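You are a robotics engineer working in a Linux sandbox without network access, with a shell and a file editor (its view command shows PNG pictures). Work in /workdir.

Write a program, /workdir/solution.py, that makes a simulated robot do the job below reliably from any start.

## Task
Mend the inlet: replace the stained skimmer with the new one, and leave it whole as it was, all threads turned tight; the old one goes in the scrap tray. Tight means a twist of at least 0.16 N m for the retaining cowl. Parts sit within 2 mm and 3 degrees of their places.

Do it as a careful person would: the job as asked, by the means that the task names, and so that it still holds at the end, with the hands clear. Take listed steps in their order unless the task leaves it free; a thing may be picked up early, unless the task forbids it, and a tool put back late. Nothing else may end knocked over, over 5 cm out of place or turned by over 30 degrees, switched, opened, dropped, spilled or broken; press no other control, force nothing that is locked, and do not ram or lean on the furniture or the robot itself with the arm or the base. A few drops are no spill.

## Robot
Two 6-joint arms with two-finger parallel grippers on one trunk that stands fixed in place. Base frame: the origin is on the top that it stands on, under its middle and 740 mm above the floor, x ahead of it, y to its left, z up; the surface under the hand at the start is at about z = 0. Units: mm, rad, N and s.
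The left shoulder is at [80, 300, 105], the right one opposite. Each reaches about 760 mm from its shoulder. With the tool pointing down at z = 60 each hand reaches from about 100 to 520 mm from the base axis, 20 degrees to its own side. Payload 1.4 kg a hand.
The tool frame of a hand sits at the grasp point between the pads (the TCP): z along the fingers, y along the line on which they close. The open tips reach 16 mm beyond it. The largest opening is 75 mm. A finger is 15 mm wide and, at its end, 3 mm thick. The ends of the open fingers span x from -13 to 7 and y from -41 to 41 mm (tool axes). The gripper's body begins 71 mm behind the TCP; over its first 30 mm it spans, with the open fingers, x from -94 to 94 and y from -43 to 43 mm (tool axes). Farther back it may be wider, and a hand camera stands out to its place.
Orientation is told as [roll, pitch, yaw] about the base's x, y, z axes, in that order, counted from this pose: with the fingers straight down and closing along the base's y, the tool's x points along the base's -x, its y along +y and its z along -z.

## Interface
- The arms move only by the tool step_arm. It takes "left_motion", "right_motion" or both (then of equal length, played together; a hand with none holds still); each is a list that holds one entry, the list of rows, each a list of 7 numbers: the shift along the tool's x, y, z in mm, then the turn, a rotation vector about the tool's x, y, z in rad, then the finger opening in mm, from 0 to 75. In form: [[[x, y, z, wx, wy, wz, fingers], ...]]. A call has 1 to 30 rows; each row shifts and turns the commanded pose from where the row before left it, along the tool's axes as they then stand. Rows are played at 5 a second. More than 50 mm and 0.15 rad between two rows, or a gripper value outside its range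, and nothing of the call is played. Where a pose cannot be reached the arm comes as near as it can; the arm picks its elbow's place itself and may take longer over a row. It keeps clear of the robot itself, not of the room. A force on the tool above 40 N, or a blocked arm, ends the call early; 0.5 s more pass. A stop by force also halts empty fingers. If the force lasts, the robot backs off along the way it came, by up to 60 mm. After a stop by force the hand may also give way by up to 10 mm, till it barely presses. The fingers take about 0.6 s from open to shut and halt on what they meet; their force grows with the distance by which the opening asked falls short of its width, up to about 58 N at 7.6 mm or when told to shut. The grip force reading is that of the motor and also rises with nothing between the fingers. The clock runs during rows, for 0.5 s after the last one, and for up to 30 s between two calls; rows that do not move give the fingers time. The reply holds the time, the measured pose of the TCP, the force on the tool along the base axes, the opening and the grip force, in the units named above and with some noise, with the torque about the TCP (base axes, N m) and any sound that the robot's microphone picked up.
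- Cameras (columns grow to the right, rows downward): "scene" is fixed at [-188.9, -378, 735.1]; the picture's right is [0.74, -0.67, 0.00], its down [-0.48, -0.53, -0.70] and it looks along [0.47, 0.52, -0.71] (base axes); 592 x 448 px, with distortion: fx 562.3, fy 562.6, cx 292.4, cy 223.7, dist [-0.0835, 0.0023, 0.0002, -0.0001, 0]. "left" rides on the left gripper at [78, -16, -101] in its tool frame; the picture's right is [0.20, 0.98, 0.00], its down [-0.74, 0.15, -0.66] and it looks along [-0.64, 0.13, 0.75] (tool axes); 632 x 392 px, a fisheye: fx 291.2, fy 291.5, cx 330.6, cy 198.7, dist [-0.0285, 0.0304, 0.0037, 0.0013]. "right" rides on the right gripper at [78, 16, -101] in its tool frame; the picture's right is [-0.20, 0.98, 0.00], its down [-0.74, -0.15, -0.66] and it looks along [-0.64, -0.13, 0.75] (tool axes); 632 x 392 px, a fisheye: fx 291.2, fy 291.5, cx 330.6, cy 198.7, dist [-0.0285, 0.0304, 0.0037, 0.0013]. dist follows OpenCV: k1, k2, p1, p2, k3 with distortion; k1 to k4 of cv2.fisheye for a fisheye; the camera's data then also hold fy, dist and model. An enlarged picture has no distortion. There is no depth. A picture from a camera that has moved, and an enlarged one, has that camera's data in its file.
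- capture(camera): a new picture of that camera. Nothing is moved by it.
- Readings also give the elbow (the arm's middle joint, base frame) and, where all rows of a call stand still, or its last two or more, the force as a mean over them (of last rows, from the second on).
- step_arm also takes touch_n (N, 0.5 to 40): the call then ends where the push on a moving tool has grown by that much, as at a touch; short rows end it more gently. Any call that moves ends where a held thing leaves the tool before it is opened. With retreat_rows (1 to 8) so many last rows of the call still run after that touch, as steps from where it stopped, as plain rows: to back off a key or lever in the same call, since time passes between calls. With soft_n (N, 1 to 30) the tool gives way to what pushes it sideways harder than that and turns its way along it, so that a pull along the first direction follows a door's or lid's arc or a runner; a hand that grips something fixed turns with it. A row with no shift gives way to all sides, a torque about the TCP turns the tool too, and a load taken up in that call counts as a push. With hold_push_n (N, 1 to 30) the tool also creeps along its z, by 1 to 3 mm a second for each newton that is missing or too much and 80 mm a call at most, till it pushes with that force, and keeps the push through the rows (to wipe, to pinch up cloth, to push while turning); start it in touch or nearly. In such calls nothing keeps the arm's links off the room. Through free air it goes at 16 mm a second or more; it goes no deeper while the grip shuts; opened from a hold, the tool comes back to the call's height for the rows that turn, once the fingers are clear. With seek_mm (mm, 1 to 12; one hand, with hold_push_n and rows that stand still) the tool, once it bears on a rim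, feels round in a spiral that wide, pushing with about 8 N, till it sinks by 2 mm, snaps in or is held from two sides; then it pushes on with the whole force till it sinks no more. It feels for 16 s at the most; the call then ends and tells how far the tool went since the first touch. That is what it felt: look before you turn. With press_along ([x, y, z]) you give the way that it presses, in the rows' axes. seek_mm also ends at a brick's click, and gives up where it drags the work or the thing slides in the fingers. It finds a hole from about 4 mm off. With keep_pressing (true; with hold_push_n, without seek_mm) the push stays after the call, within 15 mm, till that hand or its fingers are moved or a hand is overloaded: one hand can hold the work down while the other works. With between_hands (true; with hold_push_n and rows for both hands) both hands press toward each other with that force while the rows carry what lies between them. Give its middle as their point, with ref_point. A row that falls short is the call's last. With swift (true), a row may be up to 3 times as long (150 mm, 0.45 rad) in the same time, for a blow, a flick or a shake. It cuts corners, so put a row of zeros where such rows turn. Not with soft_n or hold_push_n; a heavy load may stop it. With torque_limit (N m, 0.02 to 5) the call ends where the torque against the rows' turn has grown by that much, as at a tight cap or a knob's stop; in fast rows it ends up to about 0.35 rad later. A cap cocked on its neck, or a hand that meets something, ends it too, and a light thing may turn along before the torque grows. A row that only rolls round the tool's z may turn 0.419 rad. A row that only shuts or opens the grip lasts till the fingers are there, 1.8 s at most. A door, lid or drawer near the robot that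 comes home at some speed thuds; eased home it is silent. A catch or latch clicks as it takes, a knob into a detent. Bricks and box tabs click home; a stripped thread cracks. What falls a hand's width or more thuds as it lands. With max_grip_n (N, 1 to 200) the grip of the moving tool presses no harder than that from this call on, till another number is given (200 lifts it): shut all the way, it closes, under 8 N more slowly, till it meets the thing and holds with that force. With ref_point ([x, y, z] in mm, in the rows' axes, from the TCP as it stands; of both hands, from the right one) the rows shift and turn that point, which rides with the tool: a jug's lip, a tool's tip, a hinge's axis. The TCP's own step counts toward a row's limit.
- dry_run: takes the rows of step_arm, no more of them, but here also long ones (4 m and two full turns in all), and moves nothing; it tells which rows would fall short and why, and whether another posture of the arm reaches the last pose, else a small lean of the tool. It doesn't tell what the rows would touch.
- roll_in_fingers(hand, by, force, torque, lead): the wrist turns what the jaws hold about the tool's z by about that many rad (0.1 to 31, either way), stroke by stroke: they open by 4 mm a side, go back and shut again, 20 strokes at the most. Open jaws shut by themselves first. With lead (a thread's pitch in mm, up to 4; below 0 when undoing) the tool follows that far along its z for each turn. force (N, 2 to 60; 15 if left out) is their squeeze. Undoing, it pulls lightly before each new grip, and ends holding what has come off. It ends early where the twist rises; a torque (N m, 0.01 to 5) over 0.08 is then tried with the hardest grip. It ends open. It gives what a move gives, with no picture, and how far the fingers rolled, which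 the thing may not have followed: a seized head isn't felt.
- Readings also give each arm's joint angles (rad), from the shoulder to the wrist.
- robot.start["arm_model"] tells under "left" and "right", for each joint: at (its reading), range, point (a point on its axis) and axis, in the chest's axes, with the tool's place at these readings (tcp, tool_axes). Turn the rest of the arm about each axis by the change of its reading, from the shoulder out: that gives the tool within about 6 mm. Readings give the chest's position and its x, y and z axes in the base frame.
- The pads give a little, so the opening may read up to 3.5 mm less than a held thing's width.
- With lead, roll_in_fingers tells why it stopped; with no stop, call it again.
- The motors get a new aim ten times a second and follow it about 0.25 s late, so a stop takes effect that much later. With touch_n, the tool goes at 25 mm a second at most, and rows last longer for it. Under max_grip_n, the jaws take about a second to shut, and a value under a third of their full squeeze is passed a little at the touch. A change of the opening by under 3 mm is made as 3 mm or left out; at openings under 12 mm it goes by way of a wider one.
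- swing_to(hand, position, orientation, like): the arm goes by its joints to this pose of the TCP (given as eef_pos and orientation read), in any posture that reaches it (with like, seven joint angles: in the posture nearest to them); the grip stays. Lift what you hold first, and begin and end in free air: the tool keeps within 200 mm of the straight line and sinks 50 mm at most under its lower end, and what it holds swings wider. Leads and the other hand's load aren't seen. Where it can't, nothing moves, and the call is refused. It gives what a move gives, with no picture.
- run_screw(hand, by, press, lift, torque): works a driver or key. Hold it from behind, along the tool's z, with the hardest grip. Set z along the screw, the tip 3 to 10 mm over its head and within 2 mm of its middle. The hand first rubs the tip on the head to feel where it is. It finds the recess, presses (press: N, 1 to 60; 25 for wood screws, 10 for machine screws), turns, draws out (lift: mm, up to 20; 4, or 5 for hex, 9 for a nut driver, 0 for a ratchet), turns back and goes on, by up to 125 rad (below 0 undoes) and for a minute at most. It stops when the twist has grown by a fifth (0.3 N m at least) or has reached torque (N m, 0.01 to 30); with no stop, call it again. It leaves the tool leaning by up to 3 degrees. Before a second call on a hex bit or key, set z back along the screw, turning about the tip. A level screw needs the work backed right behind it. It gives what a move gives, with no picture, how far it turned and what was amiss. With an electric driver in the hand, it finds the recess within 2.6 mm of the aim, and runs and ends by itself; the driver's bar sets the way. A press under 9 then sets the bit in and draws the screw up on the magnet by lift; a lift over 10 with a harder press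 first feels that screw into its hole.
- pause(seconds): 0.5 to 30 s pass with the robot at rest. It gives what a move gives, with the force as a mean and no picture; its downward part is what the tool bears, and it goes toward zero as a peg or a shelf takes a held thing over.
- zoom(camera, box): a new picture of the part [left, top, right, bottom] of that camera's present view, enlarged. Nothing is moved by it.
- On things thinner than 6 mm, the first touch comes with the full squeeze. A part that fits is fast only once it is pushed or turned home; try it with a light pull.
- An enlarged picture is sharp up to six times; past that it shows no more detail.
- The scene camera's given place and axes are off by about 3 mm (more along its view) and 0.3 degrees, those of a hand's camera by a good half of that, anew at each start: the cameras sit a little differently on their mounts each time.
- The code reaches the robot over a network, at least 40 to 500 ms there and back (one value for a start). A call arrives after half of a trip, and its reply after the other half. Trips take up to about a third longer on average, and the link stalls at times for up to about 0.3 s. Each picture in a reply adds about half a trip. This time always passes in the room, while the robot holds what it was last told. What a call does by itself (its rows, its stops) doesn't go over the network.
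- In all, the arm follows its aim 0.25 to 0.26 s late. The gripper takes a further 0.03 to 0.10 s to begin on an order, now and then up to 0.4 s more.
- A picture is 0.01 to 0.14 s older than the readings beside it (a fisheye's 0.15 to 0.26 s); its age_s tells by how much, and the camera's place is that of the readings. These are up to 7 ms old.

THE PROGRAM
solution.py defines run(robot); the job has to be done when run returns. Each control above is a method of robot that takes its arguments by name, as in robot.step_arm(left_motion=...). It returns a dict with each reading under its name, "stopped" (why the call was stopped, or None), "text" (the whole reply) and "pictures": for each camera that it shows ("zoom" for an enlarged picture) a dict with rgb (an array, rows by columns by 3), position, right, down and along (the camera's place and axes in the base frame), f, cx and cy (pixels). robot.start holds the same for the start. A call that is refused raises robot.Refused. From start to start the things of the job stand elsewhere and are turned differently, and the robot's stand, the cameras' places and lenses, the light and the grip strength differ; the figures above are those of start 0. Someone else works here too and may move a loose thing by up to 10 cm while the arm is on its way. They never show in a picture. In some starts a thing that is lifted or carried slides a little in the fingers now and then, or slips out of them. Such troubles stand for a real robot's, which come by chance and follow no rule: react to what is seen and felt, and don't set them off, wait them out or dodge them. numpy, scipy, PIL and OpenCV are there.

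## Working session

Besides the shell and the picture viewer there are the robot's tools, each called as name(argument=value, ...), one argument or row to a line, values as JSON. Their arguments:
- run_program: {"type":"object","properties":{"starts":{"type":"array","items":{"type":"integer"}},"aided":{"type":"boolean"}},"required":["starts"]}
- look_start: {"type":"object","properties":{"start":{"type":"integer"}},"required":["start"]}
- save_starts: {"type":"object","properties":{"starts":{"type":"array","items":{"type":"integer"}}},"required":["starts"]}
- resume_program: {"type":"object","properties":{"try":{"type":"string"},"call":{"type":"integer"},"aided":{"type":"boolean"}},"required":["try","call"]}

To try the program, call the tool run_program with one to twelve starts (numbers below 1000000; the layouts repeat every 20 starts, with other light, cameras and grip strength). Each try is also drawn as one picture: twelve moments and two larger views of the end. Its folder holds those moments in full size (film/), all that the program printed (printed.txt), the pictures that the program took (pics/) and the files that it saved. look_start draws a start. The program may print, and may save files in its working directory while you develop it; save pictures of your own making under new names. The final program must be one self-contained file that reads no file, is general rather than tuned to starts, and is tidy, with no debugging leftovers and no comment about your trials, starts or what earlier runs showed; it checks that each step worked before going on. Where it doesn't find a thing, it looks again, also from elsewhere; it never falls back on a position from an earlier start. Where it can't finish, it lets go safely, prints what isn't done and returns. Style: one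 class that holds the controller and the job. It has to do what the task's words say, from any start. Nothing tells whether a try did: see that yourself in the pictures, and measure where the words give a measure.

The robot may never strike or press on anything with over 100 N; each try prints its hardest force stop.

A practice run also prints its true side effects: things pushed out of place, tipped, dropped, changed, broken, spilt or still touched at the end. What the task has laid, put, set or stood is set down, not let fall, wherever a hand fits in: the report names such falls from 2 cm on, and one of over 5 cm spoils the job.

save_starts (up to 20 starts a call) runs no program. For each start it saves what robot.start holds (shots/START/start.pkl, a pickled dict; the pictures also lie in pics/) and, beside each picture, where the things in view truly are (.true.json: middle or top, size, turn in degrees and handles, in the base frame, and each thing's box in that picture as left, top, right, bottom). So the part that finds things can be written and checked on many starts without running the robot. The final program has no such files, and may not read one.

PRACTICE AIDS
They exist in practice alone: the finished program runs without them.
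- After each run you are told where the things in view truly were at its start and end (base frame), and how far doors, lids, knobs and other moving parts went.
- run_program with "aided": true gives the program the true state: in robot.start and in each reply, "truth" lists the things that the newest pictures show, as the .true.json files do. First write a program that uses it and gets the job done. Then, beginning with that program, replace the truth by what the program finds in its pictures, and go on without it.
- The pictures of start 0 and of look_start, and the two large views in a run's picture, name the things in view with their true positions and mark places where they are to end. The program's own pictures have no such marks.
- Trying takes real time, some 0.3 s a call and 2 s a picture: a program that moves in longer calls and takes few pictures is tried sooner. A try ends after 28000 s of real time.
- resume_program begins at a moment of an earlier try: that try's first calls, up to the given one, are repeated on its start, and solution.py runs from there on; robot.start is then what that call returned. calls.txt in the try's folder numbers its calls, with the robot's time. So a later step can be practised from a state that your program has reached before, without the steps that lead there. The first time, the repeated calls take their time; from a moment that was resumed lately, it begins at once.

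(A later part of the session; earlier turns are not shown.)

```bash
cd /workdir/dev; sed -n 420,780p core3.py
```

```text
        for pose, half, radius, top in prisms:
            out = np.abs(carry(inverse(pose), points)[:, :2]) - half
            beside.append(np.linalg.norm(np.maximum(out, 0), axis=1) + np.minimum(out.max(1), 0) - radius)
            above.append(points[:, 2] - top)
        return np.array(beside), np.array(above)

    def clearance(self, points, but=None):
        trunk = [(frame(), (0, 0), 52, 70), (frame(), (0, 0), 35, 1000)]
        return np.maximum(*self.distances(points, self.obstacles(but) + trunk)).min()

    def choose_yaw(self, hand, places, opening, but=None, wish=None, square_to=None):
        """The yaw with the most room for the open hand at these places, and its merit in mm of clearance."""
        wish = self.yaw(hand, self.tool(hand)) if wish is None else wish
        hull, rated = self.hull(hand, opening, laden=but not in self.held), []
        yaws = self.bearing(hand, places[0]) + steps(1.75, 0.175)
        if square_to is not None:
            yaws = np.unique(np.round((yaws - square_to) / (np.pi / 6))) * np.pi / 6 + square_to
        for yaw in yaws:
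            merit = min(14.0, *(self.clearance(carry(upright(place, yaw), hull), but) for place in places))
            for place in places:
                angles, room = self.solve(hand, upright(place, yaw))
                merit -= 100 * max(0.0, 0.15 - room) + 60 * tilt(self.true_pose(hand, angles, self.errors[hand]))
            rated.append((merit - abs(yaw - wish), yaw, merit))
        return max(rated)[1:]

    # ---- moving

    def call(self, name, **arguments):
        reply = getattr(self.robot, name)(**arguments)
        self.state.update(reply)
        return reply

    def play(self, hand, rows, **options):
        """Plays rows. Tells whether all were played, and notices the loss of what the hand holds."""
        whole = True
        for first in range(0, len(rows), 30):
            reply = self.call("step_arm", **{hand + "_motion": [rows[first:first + 30]]}, **options)
            if "out of reach" in reply["text"]:
                self.wrist_reserve = min(0.16, self.wrist_reserve + 0.03)
            if reply["stopped"] or "out of reach" in reply["text"]:
                whole = False
                break
        for name, (holder, _) in list(self.held.items()):
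            if holder == hand and self.state[hand + "_width"] < 2 * PARTS[name]["tiers"][0][0] - 12:
                self.lose(name)
        return whole

    def lose(self, name):
        foot = self.where(name)[:3, 3]
        del self.held[name]
        self.poses[name] = frame([*foot[:2], self.ground(foot)])
        raise RuntimeError(f"the {name} slipped out of the fingers")

    def still(self, hand, count):
        return [[0.0] * 6 + [self.opening[hand]]] * count

    def rows_through(self, hand, poses):
        rows, angles, last = [], self.angles(hand), self.reading(hand)
        for goal in poses:
            angles, room = self.solve(hand, goal, angles)
            if room < 0:
                raise RuntimeError(f"the {hand} hand cannot reach {np.round(goal[:3, 3])}")
            pose = self.chain(hand, angles)[0]
            step = gap(np.eye(4), inverse(last) @ pose)
            count = int(max(np.linalg.norm(step[:3]) / 48, np.linalg.norm(step[3:]) / 0.148)) + 1
            rows += [[*map(float, step / count), self.opening[hand]]] * count
            last = pose
        return rows

    def between(self, hand, start, goal, pace):
        """Poses on the straight way to a goal, at most pace apart."""
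        swing = self.yaw(hand, goal) - self.yaw(hand, start)
        way = gap(start, moved(goal, 0, -UP * swing))
        count = int(max(np.linalg.norm(way[:3]) / pace, np.hypot(swing, np.linalg.norm(way[3:])) / 0.13)) + 1
        return [moved(moved(start, way[:3] * share, way[3:] * share), 0, UP * swing * share)
                for share in np.arange(1, count + 1) / count]

    def rows_to(self, hand, goal, pace):
        return self.rows_through(hand, self.between(hand, self.tool(hand), goal, pace))

    def move(self, hand, goal, pace=20.0, within=None):
        """Goes straight to a pose, and then corrects for the joints' friction till it is within so many mm."""
        if not any(self.play(hand, self.rows_to(hand, goal, pace) + self.still(hand, 1)) for _ in range(3)):
            raise RuntimeError(f"the {hand} hand does not get to {np.round(goal[:3, 3])}")
        goal = self.true_pose(hand, self.solve(hand, goal, self.angles(hand))[0], self.errors[hand])
        for _ in range(5 if within else 0):
            miss = gap(self.tool(hand), goal)
            if np.linalg.norm(miss[:3]) < within and np.linalg.norm(miss[3:]) < 0.012 * within + 0.004:
                break
            self.play(hand, self.rows_to(hand, moved(self.tool(hand), 0.8 * miss[:3], 0.8 * miss[3:]), pace) + self.still(hand, 1))

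    def safe_height(self, hand, pose, margin):
        points = carry(pose, self.hull(hand, max(self.opening[hand], self.state[hand + "_width"])))
        beside, above = self.distances(points, self.obstacles())
        return pose[2, 3] + margin - min(points[:, 2].min(), above[beside < margin].min(initial=np.inf))

    def travel(self, hand, goal, within=None):
        """Goes up, over what is in the way and down to a pose. A held part is kept low."""
        laden = any(holder == hand for holder, _ in self.held.values())
        margin, pace, floor = (7.0, 10.0, 0.0) if laden else (10.0, 20.0, 90.0)
        for _ in range(3):
            start = self.tool(hand)
            poses = [start] + self.between(hand, start, goal, pace)
            heights = np.array([max(floor, self.safe_height(hand, pose, margin)) for pose in poses])
            heights[[0, -1]] = np.maximum(heights[[0, -1]], [start[2, 3], goal[2, 3]])
            heights = np.minimum(np.maximum.accumulate(heights), np.maximum.accumulate(heights[::-1])[::-1])
            order = np.arange(len(poses))
            heights = (heights - 0.8 * pace * np.abs(order - order[:, None])).max(1)
            poses = [moved(pose, UP * (height - pose[2, 3])) for pose, height in zip(poses, heights)]
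            if heights[0] > start[2, 3] + 2:
                self.move(hand, poses[0], 0.6 * pace, 2.0)
            if self.play(hand, self.rows_through(hand, poses[1:]) + self.still(hand, 1)):
                break
        else:
            raise RuntimeError(f"the {hand} hand does not get to {np.round(goal[:3, 3])}")
        if within or heights[-1] > goal[2, 3] + 1:
            self.move(hand, goal, 0.6 * pace, within)

    def grip(self, hand, opening, force=200.0):
        self.opening[hand] = float(opening)
        self.play(hand, self.still(hand, 6 if opening == 0 else 4), max_grip_n=float(force))

    def rest(self, hand):
        self.travel(hand, upright([self.poses[BLOCK][0, 3] - 30, 300 * SIDE[hand], 130], 0.0))

    # ---- seeing

    def view(self, hand, points=None):
        """A picture of a hand's camera, enlarged round the points if any are given. The gripper is masked."""
        camera = self.camera(hand, self.errors[hand])
        eye = self.tool(hand) @ camera
        if points is None:
            picture = self.call("capture", camera=hand)["pictures"][hand]
        else:
            pixels = project(self.lens[hand], carry(inverse(eye), points))
            size = np.array(self.lens[hand]["rgb"].shape[1::-1])
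            low = np.clip(pixels.min(0), 0, size - 60)
            high = np.clip(pixels.max(0), low + 60, size)
            picture = self.call("zoom", camera=hand, box=[float(edge) for edge in (*low, *high)])["pictures"]["zoom"]
        view = as_view(picture, eye)
        finger = np.vstack([FINGER_TIP + share * (FINGER_ROOT - FINGER_TIP) for share in np.linspace(-0.02, 1, 8)])
        finger = finger + [0, self.state[hand + "_width"] / 2, 0]
        for piece in (finger, finger * [1, -1, 1], grid([7], steps(64, 16), [-64, -101])):
            pixels = project(view, carry(inverse(camera), piece))
            cv2.fillConvexPoly(view["free"], cv2.convexHull(np.clip(pixels, -3000, 3000).astype(np.int32)), 0)
        return view

    def model(self, view, name):
        """A function that gives the edges of a thing that show in a view if it has a certain pose."""
        carried = [(self.where(part)[:3, 3], part) for part in self.held if part != name and part not in self.built]

        def edges(pose):
            eye = carry(inverse(pose), view["eye"][:3, 3])
            curve = edges_of(name, eye)
            hiding = [(carry(inverse(pose), foot), part) for foot, part in carried]
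            if name == BLOCK:
                hiding += [(UP * height, part) for part, height in self.built.items()]
            for foot, part in hiding:
                for radius, top in PARTS[part]["tiers"]:
                    curve = curve[~behind_cylinder(eye, curve[:, :3], foot, radius + 2, top + 2)]
            return curve if len(curve) else edges_of(name, eye)
        return edges

    def fit(self, view, name, guess, reach, spread, swing=0.0, axis=UP):
        """A thing's pose in a view and its covariance, or None if it is not near the guess."""
        pose, on_edge, covariance = spot(view, self.model(view, name), guess, reach, 1.0 if name in PARTS else 2.5, spread, swing, axis)
        share, count = (0.45, 30) if name in PARTS else (0.6, 20) if name == BLOCK else (0.65, 45) if name == SPARES else (0.75, 30)
        return (pose, covariance) if on_edge.mean() > share and on_edge.sum() >= count else (None, None)

    def scan(self, view, name, centre, reach):
        """Likely poses of a thing anywhere within reach of a place, the best first."""
        grain, period = {BLOCK: (3.5, np.pi / 2), SPARES: (6.0, np.pi), SCRAP: (6.0, np.pi)}.get(name, (1.6, 0.01))
        tile = 15 * grain
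        places = grid(steps(reach, tile), steps(reach, tile), [0]) + [*centre[:2], 0]
        poses = [frame(place + UP * (self.ground(place) if name in PARTS else 0), UP * yaw)
                 for place in places for yaw in np.arange(0, period, grain / 28)]
        shifts = grid(steps(7 * grain, grain), steps(7 * grain, grain), [0])
        found = []
        for score, pose in sweep(view, self.model(view, name), poses, shifts, grain):
            taken = found + ([self.poses[BLOCK]] if name in (SPARES, SCRAP) else [])
            if score > 0.2 and all(np.linalg.norm(pose[:2, 3] - other[:2, 3]) > 15 * grain for other in taken):
                found.append(pose)
        return found[:3]

    @staticmethod
    def surroundings(name, pose, reach):
        """Points round a thing that a picture of it should take in."""
        radius, top = (PARTS[name]["tiers"][0][0], PARTS[name]["tiers"][-1][1]) if name in PARTS else \
            (68, BLOCK_TOP) if name == BLOCK else (82, TRAY_RIM)
        return carry(pose, np.vstack([ring(radius + reach, height, 12)[:, :3] for height in (0, top)]))

    def observe(self, hand, name, guess=None, reach=8.0):
        """Looks closely at where a thing should stand, and notes its pose if it is there."""
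        name = BLOCK if name in self.built else name
        guess = self.where(name) if guess is None else guess
        view = self.view(hand, self.surroundings(name, guess, reach))
        if name in PARTS:
            pose, _ = self.fit(view, name, guess, reach, [2, 2, 2, 0.01, 0.01, 1e-4])
        else:
            pose, _ = self.fit(view, name, guess, reach, [3, 3, 3, 0.002, 0.002, 0.05], swing=0.15)
        if pose is None or abs(pose[2, 3] - guess[2, 3]) > 9:
            return False
        self.poses[name] = frame(pose[:3, 3], UP * heading(pose))
        return True

    def search_here(self, hand, name, centre, reach):
        return any(self.observe(hand, name, guess, 6.0 if name in PARTS else 12.0)
                   for guess in self.scan(self.view(hand), name, centre, reach))

    def find(self, hand, name, near=None, reach=130.0):
        """Makes sure of where a thing is: first where it was, then round there, then from other places."""
        name = BLOCK if name in self.built else name
        if name in self.poses and self.observe(hand, name, reach=12.0):
            return
        centre = (self.where(name) if near is None else near)[:3, 3]
        if self.tool(hand)[2, 3] > 85 and np.linalg.norm((self.tool(hand)[:3, 3] - centre)[:2]) < 80 and self.search_here(hand, name, centre, reach):
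            return
        for x, y in ((0, 0), (-50, 70), (-50, -70), (-110, 0), (20, 50), (20, -50)):
            place = np.array([np.clip(centre[0] + x, 165, self.poses[BLOCK][0, 3] + 20), centre[1] + y, 135])
            yaw, merit = self.choose_yaw(hand, [place], 75.0, wish=0.0)
            if merit > -15:
                self.opening[hand] = 0.0 if any(holder == hand for holder, _ in self.held.values()) else 75.0
                self.travel(hand, upright(place, yaw))
                if self.search_here(hand, name, centre, reach):
                    return
        raise RuntimeError(f"the {name} is not to be seen standing anywhere")

    def check_grip(self, name):
        """Measures how a part sits in the fingers now."""
        hand, guess = self.held[name][0], self.where(name)
        view = self.view(hand, self.surroundings(name, guess, 8.0))
        for reach, swing in ((4.0, 0.06), (14.0, 0.45)):
            pose, _ = self.fit(view, name, guess, reach, [2, 2, 2, 0.01, 0.05, 1e-4], swing, axis=(0, 1, 0))
            if pose is not None:
                self.held[name] = (hand, inverse(self.tool(hand)) @ pose)
                return pose
        raise RuntimeError(f"the {name} does not sit in the fingers as it should")

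    def on_block(self, hand, name, guess):
        """A part's pose relative to the block, or None if it is not near the guess."""
        self.find(hand, BLOCK)
        guess = self.poses[BLOCK] @ guess
        view = self.view(hand, self.surroundings(name, guess, 8.0))
        for reach, swing in ((5.0, 0.0), (10.0, 0.2)):
            pose, _ = self.fit(view, name, guess, reach, [2, 2, 2, 0.06, 0.06, 1e-4], swing, inverse(guess)[:3, :3] @ view["eye"][:3, 0])
            if pose is not None:
                return inverse(self.poses[BLOCK]) @ pose
        return None

    # ---- finding the inlet and learning the arms' errors

    def find_camera_mount(self, hand):
        """Corrects the camera's place on its hand by the outline of the fingers."""
        half = FINGER_OUTLINE + [0, self.state[hand + "_width"] / 2, 0]
        pieces = ((0, 1, 12, 0.1), (1, 2, 3, 0.2), (3, 4, 5, 0.2), (4, 5, 14, 0.1))
        finger = np.vstack([line(half[a], half[b], count, margin, (LIGHT, -1, 1)) for a, b, count, margin in pieces])
        curve = np.vstack([finger, finger * [1, -1, 1, 1, -1, 1, 1, -1, 1]])
        view = as_view(self.lens[hand], self.mount[hand])
        view["layers"][LIGHT] = view["rgb"][..., 1] / 100.0
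        shifts = grid(steps(5, 0.5), steps(5, 0.5), [0]) @ self.mount[hand][:3, :3].T
        pose = sweep(view, lambda _: curve, [np.eye(4)], shifts, 0.8)[0][1]
        pose, on_edge, _ = fit_edges(view, curve, pose, np.array([3.0] * 3 + [1e-5] * 3), (5, 3, 3))
        if on_edge.mean() > 0.6:
            self.mount[hand] = inverse(pose) @ self.mount[hand]

    def find_inlet(self):
        """Finds the block with its cowl in the scene picture."""
        for _ in range(3):
            picture = self.call("capture", camera="scene")["pictures"]["scene"]
            view = as_view(picture, camera_pose(picture))
            block, cowl = self.model(view, BLOCK), self.model(view, COWL)
            seat = frame(UP * self.built[COWL])

            def inlet(pose):
                return np.vstack([block(pose)[::2], cowl(pose @ seat)[::2] + np.r_[seat[:3, 3], np.zeros(6)]])

            poses = [frame([x, y, 0], UP * yaw) for x, y in grid(np.arange(150, 440, 45.0), steps(225, 45.0)) for yaw in steps(0.7, 0.175)]
            score, pose = sweep(view, inlet, poses, grid(steps(21, 3.0), steps(21, 3.0), [0]), 3.0)[0]
            if score > 0.45:
                self.poses[BLOCK] = pose
                return
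        raise RuntimeError("the inlet is not to be seen")

    def sight(self, hand, reach):
        """The block's pose before the camera and its covariance, however wrong the arm's readings are."""
        guess = self.poses[BLOCK]
        view = self.view(hand, self.surroundings(BLOCK, guess, reach))
        pose, covariance = self.fit(view, BLOCK, guess, reach, [10.0] * 3 + [0.06] * 3, swing=0.15)
        return None if pose is None else (self.angles(hand), inverse(view["eye"]) @ pose, covariance)

    def learn(self, hand, sightings):
        """Fits the arm's errors and the block's place to sightings. Gives the worst miss in standard deviations."""
        noise = np.diag([0.6] * 3 + [0.0025] * 3) ** 2
        weights = [np.linalg.cholesky(np.linalg.inv(noise + 4 * covariance)).T for _, _, covariance in sightings]
        start = self.poses[BLOCK]

        def block(v):
            return frame([*(start[:2, 3] + 100 * v[-3:-1]), 0], UP * (heading(start) + v[-1]))

        def misses(v):
            errors = v[:-3] * ARM_SPREAD
            return np.concatenate([weight @ gap(np.eye(4), inverse(self.true_pose(hand, angles, errors) @ self.camera(hand, errors) @ seen) @ block(v))
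                                   for weight, (angles, seen, _) in zip(weights, sightings)] + [v])

        fit = least_squares(misses, np.r_[self.errors[hand] / ARM_SPREAD, 0, 0, 0], max_nfev=8)
        self.errors[hand], self.poses[BLOCK] = fit.x[:-3] * ARM_SPREAD, block(fit.x)
        return np.abs(fit.fun[:6 * len(sightings)]).max()

    def calibrate(self, hand, stations):
        """Views the block from stations, each an offset from it and a yaw."""
        self.opening[hand] = 75.0
        self.rest(hand)
        for _ in range(3):
            sightings, worst = [], 0.0
            for x, y, z, yaw in stations:
                place = self.poses[BLOCK][:3, 3] * [1, 1, 0] + [x, y * SIDE[hand], z]
                place[0] = max(place[0], 165.0)
                self.travel(hand, upright(place, yaw * SIDE[hand]))
                sighting = self.sight(hand, 12.0 if sightings else 35.0)
                if sighting is None:
                    for guess in self.scan(self.view(hand), BLOCK, self.poses[BLOCK][:3, 3], 150.0):
                        before, self.poses[BLOCK] = self.poses[BLOCK], guess
                        sighting = self.sight(hand, 12.0)
                        if sighting:
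                            sightings = []
                            break
                        self.poses[BLOCK] = before
                if sighting:
                    sightings.append(sighting)
                    worst = self.learn(hand, sightings)
            if len(sightings) >= len(stations) - 1 and worst < 5:
                return
        raise RuntimeError(f"the {hand} hand gets no steady view of the block")

    # ---- taking and placing

    def opening_for(self, name):
        return 2.0 * PARTS[name]["tiers"][0][0] + 16

    def straddle(self, hand, name, yaw=None):
        """Brings the open fingers down on either side of a part, looking at it all the way."""
        part = PARTS[name]
        for _ in range(5):
            if name == NEW:
                self.find(hand, SPARES)
                self.find(hand, NEW, None if NEW in self.poses else self.poses[SPARES])
            foot = self.where(name)[:3, 3]
            low, high = UP * part["grasp"], UP * (part["tiers"][-1][1] + TIPS + 12)
            self.opening[hand] = self.opening_for(name)
            turn = yaw
            if yaw is None:
                square_to = heading(self.where(name)) if name == UPPER else None
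                turn = self.choose_yaw(hand, [foot + low, foot + low + 25 * UP], self.opening[hand], name, square_to=square_to)[0]
            self.travel(hand, upright(foot + high, turn))
            self.find(hand, name)
            for height, within in ((high, None), (low + 8 * UP, 2.0), (low, 1.0)):
                if np.linalg.norm(self.where(name)[:2, 3] - foot[:2]) > 10:
                    break
                if within:
                    self.move(hand, upright(self.where(name)[:3, 3] + height, turn), 8.0, within)
                    if not self.observe(hand, name, reach=5.0):
```

```bash
cd /workdir/dev; sed -n 780,1110p core3.py
```

```text
                    if not self.observe(hand, name, reach=5.0):
                        break
            else:
                goal = upright(self.where(name)[:3, 3] + low, turn)
                if np.linalg.norm(gap(self.tool(hand), goal)[:3]) > 1.3:
                    self.move(hand, goal, 4.0, 1.0)
                return
        raise RuntimeError(f"the fingers do not get round the {name}")

    def clasp(self, hand, name, force=200.0):
        self.grip(hand, 0, force)
        if not -5 < self.state[hand + "_width"] - 2 * PARTS[name]["tiers"][0][0] < 2.5:
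            self.grip(hand, self.opening_for(name))
            raise RuntimeError(f"the fingers did not shut on the {name}")
        tool = self.tool(hand)
        self.held[name] = (hand, inverse(tool) @ frame(self.where(name)[:3, 3], UP * heading(tool)))

    def release(self, name):
        hand = self.held[name][0]
        self.poses[name] = frame(self.where(name)[:3, 3], UP * heading(self.where(name)))
        del self.held[name]
        self.grip(hand, self.opening_for(name))
        if name in self.built:
            del self.poses[name]

    def holding(self, name, foot, yaw):
        """The tool's pose that puts a held part upright with its foot at a place."""
        return frame(foot, UP * yaw) @ inverse(self.held[name][1])

    def spacer_held(self, hand):
        """Tells whether the white ring's lower edge shows where the lifted stack has its foot."""
        pose = self.check_grip(UPPER)
        view = self.view(hand, self.surroundings(UPPER, pose, 8.0))
        arc = ring(19, 0, 120)[:, :3]
        arc = arc[arc[:, :2] @ unit(carry(inverse(pose), view["eye"][:3, 3])[:2]) > 13]
        pixels = project(view, carry(inverse(view["eye"]) @ pose, [arc - 1.8 * UP, arc + 2.5 * UP]))
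        below, above = view["layers"][LIGHT].ravel()[pixel_index(view, pixels)].mean(1)
        return above - below > 0.3

    def raise_off(self, name):
        """Lifts a held part straight off what it stands on."""
        hand, foot = self.held[name][0], self.where(name)[:3, 3]
        yaw = self.yaw(hand, self.tool(hand))
        self.built.pop(name, None)
        self.poses.pop(name, None)
        self.move(hand, self.holding(name, foot + 5.5 * UP, yaw), 1.5, 1.3)
        if name == UPPER and not self.spacer_held(hand):
            self.touch_down(name, foot, yaw, 5.0)
            self.release(name)
            self.poses[name] = moved(self.poses[name], 0, 0.2 * UP)
            raise RuntimeError("the spacer ring stayed behind")
        self.check_grip(name)
        rise = self.safe_height(hand, self.holding(name, foot, yaw), 7.0) - self.holding(name, foot, yaw)[2, 3]
        for height in np.linspace(5.5, rise, int(np.ceil(max(0, rise - 9) / 25)) + 1)[1:]:
            self.move(hand, self.holding(name, foot + height * UP, yaw), 4.0, 1.5)

    def pick(self, hand, name):
        self.straddle(hand, name)
        self.clasp(hand, name)
        self.raise_off(name)

    def touch_down(self, name, foot, yaw, press):
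        hand = self.held[name][0]
        self.play(hand, self.rows_to(hand, self.holding(name, foot - 2 * UP, yaw), 0.8), touch_n=5.0)
        self.play(hand, self.still(hand, 6), hold_push_n=press)

    def set_down(self, name, foot):
        """Stands a held part on the table or in a tray."""
        hand = self.held[name][0]
        yaw = self.choose_yaw(hand, [foot + UP * PARTS[name]["grasp"]], self.opening_for(name), name)[0]
        self.travel(hand, self.holding(name, foot + 12 * UP, yaw))
        self.check_grip(name)
        self.move(hand, self.holding(name, foot + 5 * UP, yaw), 3.0, 1.5)
        for _ in range(3):
            self.touch_down(name, foot, yaw, 5.0)
            if self.where(name)[2, 3] < foot[2] + 4.5:
                break
        else:
            raise RuntimeError(f"something is in the way of the {name}")
        self.release(name)
        standing = self.observe(hand, name)
        self.withdraw(hand, name)
        if not standing:
            self.find(hand, name)

    def withdraw(self, hand, name):
        tool, foot = self.tool(hand), self.where(name)[:3, 3]
        self.move(hand, upright([*tool[:2, 3], foot[2] + PARTS[name]["tiers"][0][1] + TIPS + 8], self.yaw(hand, tool)), 8.0)

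    def free_place(self, hand, name):
        """A place on the near side of the block where a part and the open hand have room."""
        block, radius = self.poses[BLOCK][:3, 3], PARTS[name]["tiers"][0][0]
        first = 125.0 if name == COWL else 100.0
        toward = np.arctan2(-block[1], -block[0])
        rated = []
        for distance, angle in grid(first + np.arange(0, 61, 15.0), toward + steps(1.2, 0.15)):
            foot = np.array([block[0] + distance * np.cos(angle), block[1] + distance * np.sin(angle), 0.0])
            room = self.clearance(ring(radius, 0, 12, foot[:2])[:, :3] - 100 * UP, name)
            wish = -0.5 if name == COWL else 0.2
            rated.append((min(room, 45.0) - 0.2 * distance - 12 * abs(angle - toward - wish), tuple(foot)))
        for _, foot in sorted(rated, reverse=True)[:12]:
            if self.choose_yaw(hand, [foot + UP * PARTS[name]["grasp"]], self.opening_for(name), name)[1] > 9:
                return np.array(foot)
        raise RuntimeError(f"there is no free place for the {name}")

    def put_aside(self, hand, name):
        if name not in self.held:
            self.pick(hand, name)
        self.set_down(name, self.free_place(hand, name))

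    def seat(self, name, height, yaw=None):
        """Lowers a held part over what is built and presses it onto its seat, which is at this height."""
        hand = self.held[name][0]
        top = max([BOSS_TIERS[-1][1]] + [level + PARTS[part]["tiers"][-1][1] for part, level in self.built.items()])
        if yaw is None:
            axis = self.poses[BLOCK][:3, 3]
            yaw = self.choose_yaw(hand, [axis + UP * (level + PARTS[name]["grasp"]) for level in (height, top + 7)], self.opening_for(name), name)[0]
        for _ in range(4):
            axis = self.poses[BLOCK][:3, 3]
            self.travel(hand, self.holding(name, axis + UP * (top + 7), yaw))
            self.find(hand, BLOCK)
            if np.linalg.norm(self.poses[BLOCK][:2, 3] - axis[:2]) < 15:
                break
        levels = [level for level in (top + 4, top - 13, top - 35) if level > height + 10] + [height + 7, height + 5]
        for level in levels:
            self.check_grip(name)
            goal = self.holding(name, self.poses[BLOCK][:3, 3] + UP * level, yaw)
            self.move(hand, goal, 3.0, 0.6 if level < height + 6 else 1.0)
            self.observe(hand, BLOCK, reach=5.0)
        foot = self.poses[BLOCK][:3, 3] + UP * height
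        self.check_grip(name)
        self.touch_down(name, foot, yaw, 8.0)
        for attempt in range(3):
            self.observe(hand, BLOCK, reach=5.0)
            foot = self.poses[BLOCK][:3, 3] + UP * height
            if abs(self.check_grip(name)[2, 3] - foot[2] + 1.5) < 3.3:
                return
            self.play(hand, self.still(hand, 8), hold_push_n=10.0, **({"seek_mm": 4.0} if attempt else {}))
        raise RuntimeError(f"the {name} does not go down onto its seat")

    def fit_part(self, hand, name):
        if name not in self.held:
            self.pick(hand, name)
        seat = frame(UP * PARTS[name]["seat"])
        self.seat(name, seat[2, 3])
        self.release(name)
        pose = self.on_block(hand, name, seat)
        seated = pose is not None and np.linalg.norm(pose[:3, 3] - seat[:3, 3]) < 2.2 and tilt(pose) < 0.04
        if seated:
            del self.poses[name]
            self.built[name] = seat[2, 3]
        self.withdraw(hand, name)
        if not seated:
            raise RuntimeError(f"the {name} does not sit in its place")

    def scrap_skimmer(self, hand):
        if OLD not in self.held:
            self.pick(hand, OLD)
        for _ in range(4):
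            middle = self.poses[SCRAP][:3, 3] * [1, 1, 0]
            yaw = self.choose_yaw(hand, [middle + UP * (TRAY_FLOOR + PARTS[OLD]["grasp"])], self.opening_for(OLD), OLD, wish=0.0)[0]
            self.travel(hand, self.holding(OLD, middle + 40 * UP, yaw))
            self.find(hand, SCRAP)
            if np.linalg.norm(self.poses[SCRAP][:2, 3] - middle[:2]) < 20:
                break
        self.set_down(OLD, self.poses[SCRAP][:3, 3] + UP * TRAY_FLOOR)
        self.find(hand, SCRAP)
        if (np.abs((inverse(self.poses[SCRAP]) @ self.poses[OLD])[:2, 3]) > [45, 35]).any():
            raise RuntimeError(f"the {OLD} is not in the {SCRAP}")

    # ---- the cowl's thread

    def stroke_ends(self, hand):
        bearing = self.bearing(hand, self.poses[BLOCK][:3, 3])
        return bearing - 1.72, bearing + 1.72

    def turn_cowl(self, angle, pace, **options):
        """Turns the held cowl about the inlet's axis, following the thread. Gives the angle that the hand turned."""
        hand, foot = self.held[COWL][0], self.where(COWL)[:3, 3]
        start = self.yaw(hand, self.tool(hand))
        turns = np.linspace(0, angle, int(abs(angle) / pace) + 2)[1:]
        poses = [self.holding(COWL, foot + UP * THREAD_PITCH * turn / (2 * np.pi), start + turn) for turn in turns]
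        self.play(hand, self.rows_through(hand, poses) + self.still(hand, 1), **options)
        return self.yaw(hand, self.tool(hand)) - start

    def regrip_cowl(self, hand, yaw, force=200.0):
        if COWL in self.held:
            self.release(COWL)
        self.move(hand, upright(self.where(COWL)[:3, 3] + UP * PARTS[COWL]["grasp"], yaw), 10.0)
        self.find(hand, BLOCK)
        self.move(hand, upright(self.where(COWL)[:3, 3] + UP * PARTS[COWL]["grasp"], yaw), 10.0, 1.2)
        self.clasp(hand, COWL, force)

    def cowl_rise(self, hand):
        """Measures how far the cowl stands above its seat."""
        pose = self.on_block(hand, COWL, frame(UP * self.built[COWL]))
        if pose is None:
            raise RuntimeError(f"the {COWL} is not to be seen on the block")
        self.built[COWL] = pose[2, 3]
        return pose[2, 3] - PARTS[COWL]["seat"]

    def unscrew_cowl(self, hand):
        self.straddle(hand, COWL, self.stroke_ends(hand)[0])
        turned = 0.0
        for number in range(12):
            start, end = self.stroke_ends(hand)
            if number:
                self.regrip_cowl(hand, start)
            else:
                self.clasp(hand, COWL)
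            turned += self.turn_cowl(end - start, 0.13)
            if turned > 2 * np.pi * THREAD_LENGTH / THREAD_PITCH + 0.5:
                tool = self.tool(hand)
                self.move(hand, moved(tool, 4 * UP), 0.8, 1.2)
                if self.cowl_rise(hand) > THREAD_LENGTH + 1.5:
                    del self.built[COWL]
                    self.check_grip(COWL)
                    self.raise_off(COWL)
                    return
                self.move(hand, tool, 0.8, 1.0)
            self.cowl_rise(hand)
        raise RuntimeError(f"the {COWL} does not come off")

    def screw_cowl(self, hand):
        if COWL in self.built:
            self.straddle(hand, COWL, self.stroke_ends(hand)[1])
            self.clasp(hand, COWL, TURNING_GRIP)
        else:
            if COWL not in self.held:
                self.pick(hand, COWL)
            self.seat(COWL, PARTS[COWL]["seat"] + THREAD_LENGTH, self.stroke_ends(hand)[1])
            self.built[COWL] = self.where(COWL)[2, 3] - self.poses[BLOCK][2, 3]
        for number in range(12):
            end, start = self.stroke_ends(hand)
            if number:
                self.regrip_cowl(hand, start, TURNING_GRIP if number < 7 else 200.0)
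            stopped = self.turn_cowl(end - start, 0.08, torque_limit=0.25) > end - start + 0.06
            if self.cowl_rise(hand) < 1.2 and (stopped or number >= 7) and self.tighten_cowl(hand):
                self.release(COWL)
                self.withdraw(hand, COWL)
                return
        raise RuntimeError(f"the {COWL} does not get tight")

    def tighten_cowl(self, hand):
        """Turns on in small steps till the twist is well over what is asked, or begins to carry the block along."""
        self.regrip_cowl(hand, self.stroke_ends(hand)[1] - 1.0)
        before = None
        for _ in range(24):
            self.play(hand, [[0.0, 0.0, 0.0, 0.0, 0.0, 0.03, 0.0]] + self.still(hand, 1))
            self.find(hand, BLOCK)
            before = heading(self.poses[BLOCK]) if before is None else before
            twist, dragged = self.state[hand + "_torque"][2], wrap(before - heading(self.poses[BLOCK]))
            if twist > 0.55 or twist > 0.25 and dragged > 0.015:
                return True
        return False

    # ---- the job

    def insist(self, step, *arguments):
        for attempts_left in (3, 2, 1, 0):
            try:
                return step(*arguments)
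            except RuntimeError as trouble:
                if not attempts_left:
                    raise
                print(f"{trouble}; trying again")

    def get_ready(self):
        for hand in SIDE:
            self.find_camera_mount(hand)
        self.find_inlet()
        self.find("right", SCRAP, moved(self.poses[BLOCK], [-10, -175, 0]))
        self.rest("right")
        self.calibrate("left", [(-30, 140, 125, -1.35), (-115, 30, 100, -0.25), (-100, -50, 110, 0.4), (0, 0, 135, 0.75), (0, 0, 130, -2.3)])
        self.find("left", SPARES, moved(self.poses[BLOCK], [-10, 175, 0]))

    def hand_over_to_right(self):
        self.rest("left")
        self.block_for_left = self.block_for_left if self.block_for_left is not None else self.poses[BLOCK]
        self.calibrate("right", [(-30, 140, 110, -1.35), (-60, 80, 100, -0.7), (-10, 30, 100, 0.3), (0, 0, 95, -0.3)])

    def hand_over_to_left(self):
        self.rest("right")
        self.poses[BLOCK] = self.block_for_left
        self.travel("left", upright(self.poses[SPARES][:3, 3] * [1, 1, 0] + [-20, 0, 110], 0.0))

    def let_go(self):
        for name, (hand, _) in list(self.held.items()):
            try:
                if name not in self.built:
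                    self.set_down(name, self.free_place(hand, name))
                else:
                    self.release(name)
            except (RuntimeError, self.robot.Refused) as trouble:
                print(trouble)
        for hand in SIDE if BLOCK in self.poses else ():
            try:
                self.rest(hand)
            except (RuntimeError, self.robot.Refused) as trouble:
                print(trouble)

    def mend(self):
        plan = [("find the inlet and the trays", self.get_ready),
                ("unscrew the cowl", self.unscrew_cowl, "left"),
                ("put the cowl aside", self.put_aside, "left", COWL),
                ("put the rings and cones aside", self.put_aside, "left", UPPER),
                ("bring the right hand to the inlet", self.hand_over_to_right),
                ("put the stained skimmer in the scrap tray", self.scrap_skimmer, "right"),
                ("bring the left hand to the spares", self.hand_over_to_left),
                ("fit the new skimmer", self.fit_part, "left", NEW),
                ("fit the rings and cones", self.fit_part, "left", UPPER),
                ("screw the cowl on tight", self.screw_cowl, "left")]
        try:
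            while plan:
                self.insist(*plan[0][1:])
                plan.pop(0)
        except (RuntimeError, self.robot.Refused) as trouble:
            print(f"Stopped because {trouble}. Not done: {'; '.join(step[0] for step in plan)}.")
        self.let_go()
        if not plan:
            print("The inlet is mended.")


def run(robot):
    InletJob(robot).mend()
```

```bash
cd /workdir/dev; cat devtail.py; cat full.py; cat build.py; cat ed.py; cat scan.py; cat seg.sh; ls; ls ../runs | tail -30
```

```text
import pickle,time,traceback
T0=time.time()
np.set_printoptions(precision=2,suppress=True,linewidth=200)
_spot=spot; _sweep=sweep; LAST={}
def spot(*a,**k):
    r=_spot(*a,**k); LAST['spot']=r; return r
def sweep(*a,**k):
    r=_sweep(*a,**k); LAST['sweep']=r; return r
class Dev(InletJob):
    def __init__(s,robot):
        s.log=[]; s.out=open('dev.txt','w'); s.snaps={}; s.depth=0
        if 'SNAP' in globals():
            import base64,zlib
            s.__dict__.update(pickle.loads(zlib.decompress(base64.b64decode(SNAP)))); s.robot=robot
            for p in s.lens.values(): p['rgb']=np.zeros(p['rgb'],np.uint8)
            s.base=s.__dict__.get('total',0)
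        else:
            s.base=0
            super().__init__(robot)
    def snap(s):
        d={k:v for k,v in s.__dict__.items() if k not in('robot','log','out','snaps','base','depth')}
        d['state']={k:v for k,v in s.state.items() if k!='pictures'}
        d['lens']={c:{**p,'rgb':p['rgb'].shape} for c,p in s.lens.items()}
        d['total']=s.n()
        s.snaps[d['total']]=pickle.dumps(d)
    def n(s): return s.base+len(s.log)
    def say(s,*a): print('#%d t%.0f'%(s.n(),s.state['clock']),*a,file=s.out,flush=True)
    def call(s,name,**k):
        s.snap(); r=super().call(name,**k)
        s.log.append((name,k,{**r,'pictures':{c:{**p,'rgb':cv2.imencode('.jpg',p['rgb'],[cv2.IMWRITE_JPEG_QUALITY,95,cv2.IMWRITE_JPEG_SAMPLING_FACTOR,cv2.IMWRITE_JPEG_SAMPLING_FACTOR_444])[1]} for c,p in r.get('pictures',{}).items()}}))
        if name not in('capture','zoom'):
            h='left' if 'left_motion' in k else 'right'
            extra=[l[:110] for l in r['text'].split('\n') if not l.startswith(('left_','right_','chest','clock','left joints','right joints')) and 'by as much as was asked' not in l]
            s.show(h,'  . %d rows %s'%(len(k[h+'_motion'][0]),{a:b for a,b in k.items() if 'motion' not in a} or ''))
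            if extra: s.say('  NOTE',extra)
        return r
    def show(s,h,tag=''):
        T=s.tool(h); L=s.state; e=np.degrees(Rotation.from_matrix(T[:3,:3]@DOWN).as_euler('xyz'))
        s.say(tag,h[0],T[:3,3].round(1),e.round(1),'F',L[h+'_force'],L[h+'_torque'][2],'w',L[h+'_width'],L[h+'_grip_force'],'q%.2f'%L[h+'_joint angles'][4])
    def fit(s,view,name,guess,*a,**k):
        r=super().fit(view,name,guess,*a,**k); pose,oe,cov=LAST['spot']
        t=[t for t in s.state.get('truth',[]) if t['name']=={UPPER:'white spacer ring'}.get(name,name) and 'centre' in t]
        s.say('  fit',name[:9],'ok' if r[0] is not None else 'FAIL','%.2f/%d'%(oe.mean(),oe.sum()),pose[:3,3].round(1),'d',(pose[:3,3]-guess[:3,3]).round(1),'tilt %.1f yaw %.1f'%(np.degrees(tilt(pose)),np.degrees(heading(pose))),
              *(['true',t[0]['centre'][:2],t[0]['foot_top_z'][0],t[0]['tilt'],t[0]['yaw']] if t else []))
        im=view['rgb'].copy()
        for u in outline(view,pose,s.model(view,name)(pose))[0]:
            if np.abs(u).max()<3000: cv2.circle(im,(int(round(u[0])),int(round(u[1]))),1,(0,255,0) if r[0] is not None else (255,0,0),-1)
        cv2.imwrite('s%04d.jpg'%s.n(),im[...,::-1],[cv2.IMWRITE_JPEG_QUALITY,80])
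        return r
    def scan(s,view,name,*a):
        r=super().scan(view,name,*a); s.say('  scan',name,'%.2f'%LAST['sweep'][0][0],[p[:3,3].round().tolist() for p in r]); return r
    def learn(s,h,x):
        r=super().learn(h,x); s.say('  learn %.1f'%r,np.degrees(s.errors[h][:9]).round(1),s.poses[BLOCK][:2,3]); return r
    def save(s):
        s.snap(); pickle.dump((s.robot.start,s.log),open('log.pkl','wb')); pickle.dump(s.snaps,open('snaps.pkl','wb')); s.say('real %.0f cpu %.0f'%(time.time()-T0,time.process_time()))
def _wrap(n):
    def f(s,*a,**k):
        s.say('>',n,*[x if isinstance(x,str) else np.round(x,2) for x in a if isinstance(x,(str,float)) or getattr(x,'shape',0)==(3,)])
        try: r=getattr(InletJob,n)(s,*a,**k)
        except Exception as e: s.say('!!',n,repr(e)); raise
        if r is not None and not isinstance(r,np.ndarray) or n=='free_place': s.say('<',n,r)
        return r
    setattr(Dev,n,f)
for _n in WRAP if 'WRAP' in globals() else 'find_inlet calibrate straddle raise_off set_down free_place seat fit_part scrap_skimmer put_aside cowl_rise unscrew_cowl screw_cowl tighten_cowl turn_cowl let_go hand_over_to_left hand_over_to_right lose spacer_held'.split(): _wrap(_n)
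def run(robot):
    d=Dev(robot)
    try: exp(d)
    finally: d.save()
def exp(d): d.mend()
import sys,pickle,zlib,base64
# build.py core exp [run call]
s=open(sys.argv[1]).read().split('\n\ndef run(')[0]+open('devtail.py').read()+open(sys.argv[2]).read()
if len(sys.argv)>3:
    sn=pickle.load(open(f'../runs/{sys.argv[3]}/snaps.pkl','rb'))[int(sys.argv[4])]
    s+='\nSNAP=%r\n'%base64.b64encode(zlib.compress(sn))
open('../solution.py','w').write(s)
class Ed:
    def __init__(s,f='/workdir/dev/core3.py'): s.f=f; s.s=open(f).read()
    def __call__(s,a,b):
        assert s.s.count(a)==1,(s.s.count(a),a); s.s=s.s.replace(a,b)
    def method(s,name,new):
        import re
        m=re.search(r'^    (@staticmethod\n    )?def %s\(.*?(?=^    (?:def |@|# ----)|^def |\Z)'%name,s.s,re.S|re.M); assert m,name
        s.s=s.s[:m.start()]+(new.strip('\n')+'\n\n' if new.strip() else '')+s.s[m.end():]
    def func(s,name,new):
        import re
        m=re.search(r'^def %s\(.*?(?=^(?:def |class |# ----))'%name,s.s,re.S|re.M); assert m,name
        s.s=s.s[:m.start()]+(new.strip('\n')+'\n\n\n' if new.strip() else '')+s.s[m.end():]
    def __enter__(s): return s
    def __exit__(s,t,*a):
        if t is None: compile(s.s,s.f,'exec'); open(s.f,'w').write(s.s)
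import sys,re,glob,numpy as np,ast
# summary of anomalies in runs
for d in sorted(glob.glob('/workdir/runs/%s_*'%sys.argv[1]),key=lambda s:int(s.split('start')[-1])):
    L=open(d+'/dev.txt').read().split('\n'); F=[]; sh={}; out=[]; lr=[]; tw=[]; tight=False; W=[]
    for l in L:
        g=re.search(r' F (\[.*?\]) (\S+) w (\S+) (\S+)',l)
        if g:
            if float(g[4])<2: F.append(np.linalg.norm(ast.literal_eval(g[1])))
            if tight and float(g[4])>20: tw.append(float(g[2]))
            if 'max_grip' in l and 20<float(g[3])<45: W.append(g[3])
        g=re.search(r'fit (.{9}) ok (\S+)/(\d+)',l)
        if g: sh[g[1][:3]]=min(sh.get(g[1][:3],(9,0)),(float(g[2]),int(g[3])))
        g=re.search(r'learn (\S+)',l)
        if g: lr.append(float(g[1]))
        if '> tighten' in l: tight=True
        if 'FAIL' in l or '!!' in l or ('NOTE' in l and 'torque grew' not in l and 'push on' not in l and 'stops so far' not in l[:40]): out.append(l[:150])
    print(d.split('/')[-1],'Fopen95 %.1f max %.1f'%(np.percentile(F,95),max(F)),'learn',max(lr),{k:v[0] for k,v in sh.items()},'W',*W,'tw',tw[:30],L[-2])
    for l in out[:int(sys.argv[2]) if len(sys.argv)>2 else 5]: print('     ',l)
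# seg.sh RUN from-pattern N [exclude] [width]
grep -v "${4:-@@@}" /workdir/runs/$1/dev.txt | grep -m1 -A$3 -- "$2" | cut -c1-${5:-165}
base0.py
build.py
cal1.py
cal2.py
cal3.py
cal4.py
cal5.py
cal_004_start0.pkl
cal_004_start0b.pkl
cal_004_start4.pkl
cal_004_start4b.pkl
core1.py
core2.py
core3.py
devtail.py
e1.py
e2.py
e3.py
e4.py
e5.py
e6.py
e7.py
e8.py
ed.py
fing.py
fits.py
full.py
geo1.py
geo2.py
geo3.py
geo4.py
kin.py
last.sh
lay.py
mont.py
off.py
scan.py
seg.sh
t1.py
t2.py
t3.py
t4.py
t5.py
t6.py
t7.py
vis0.py
002_start17
003_start0
004_start0
004_start4
005_start0
007_start0
008_start0
009_start0
010_start0
011_start0
012_start0
013_start0
014_start0
015_start0
016_start0
016_start17
017_start0
018_start0
018_start1
018_start12
018_start13
018_start18
018_start2
018_start5
018_start6
```

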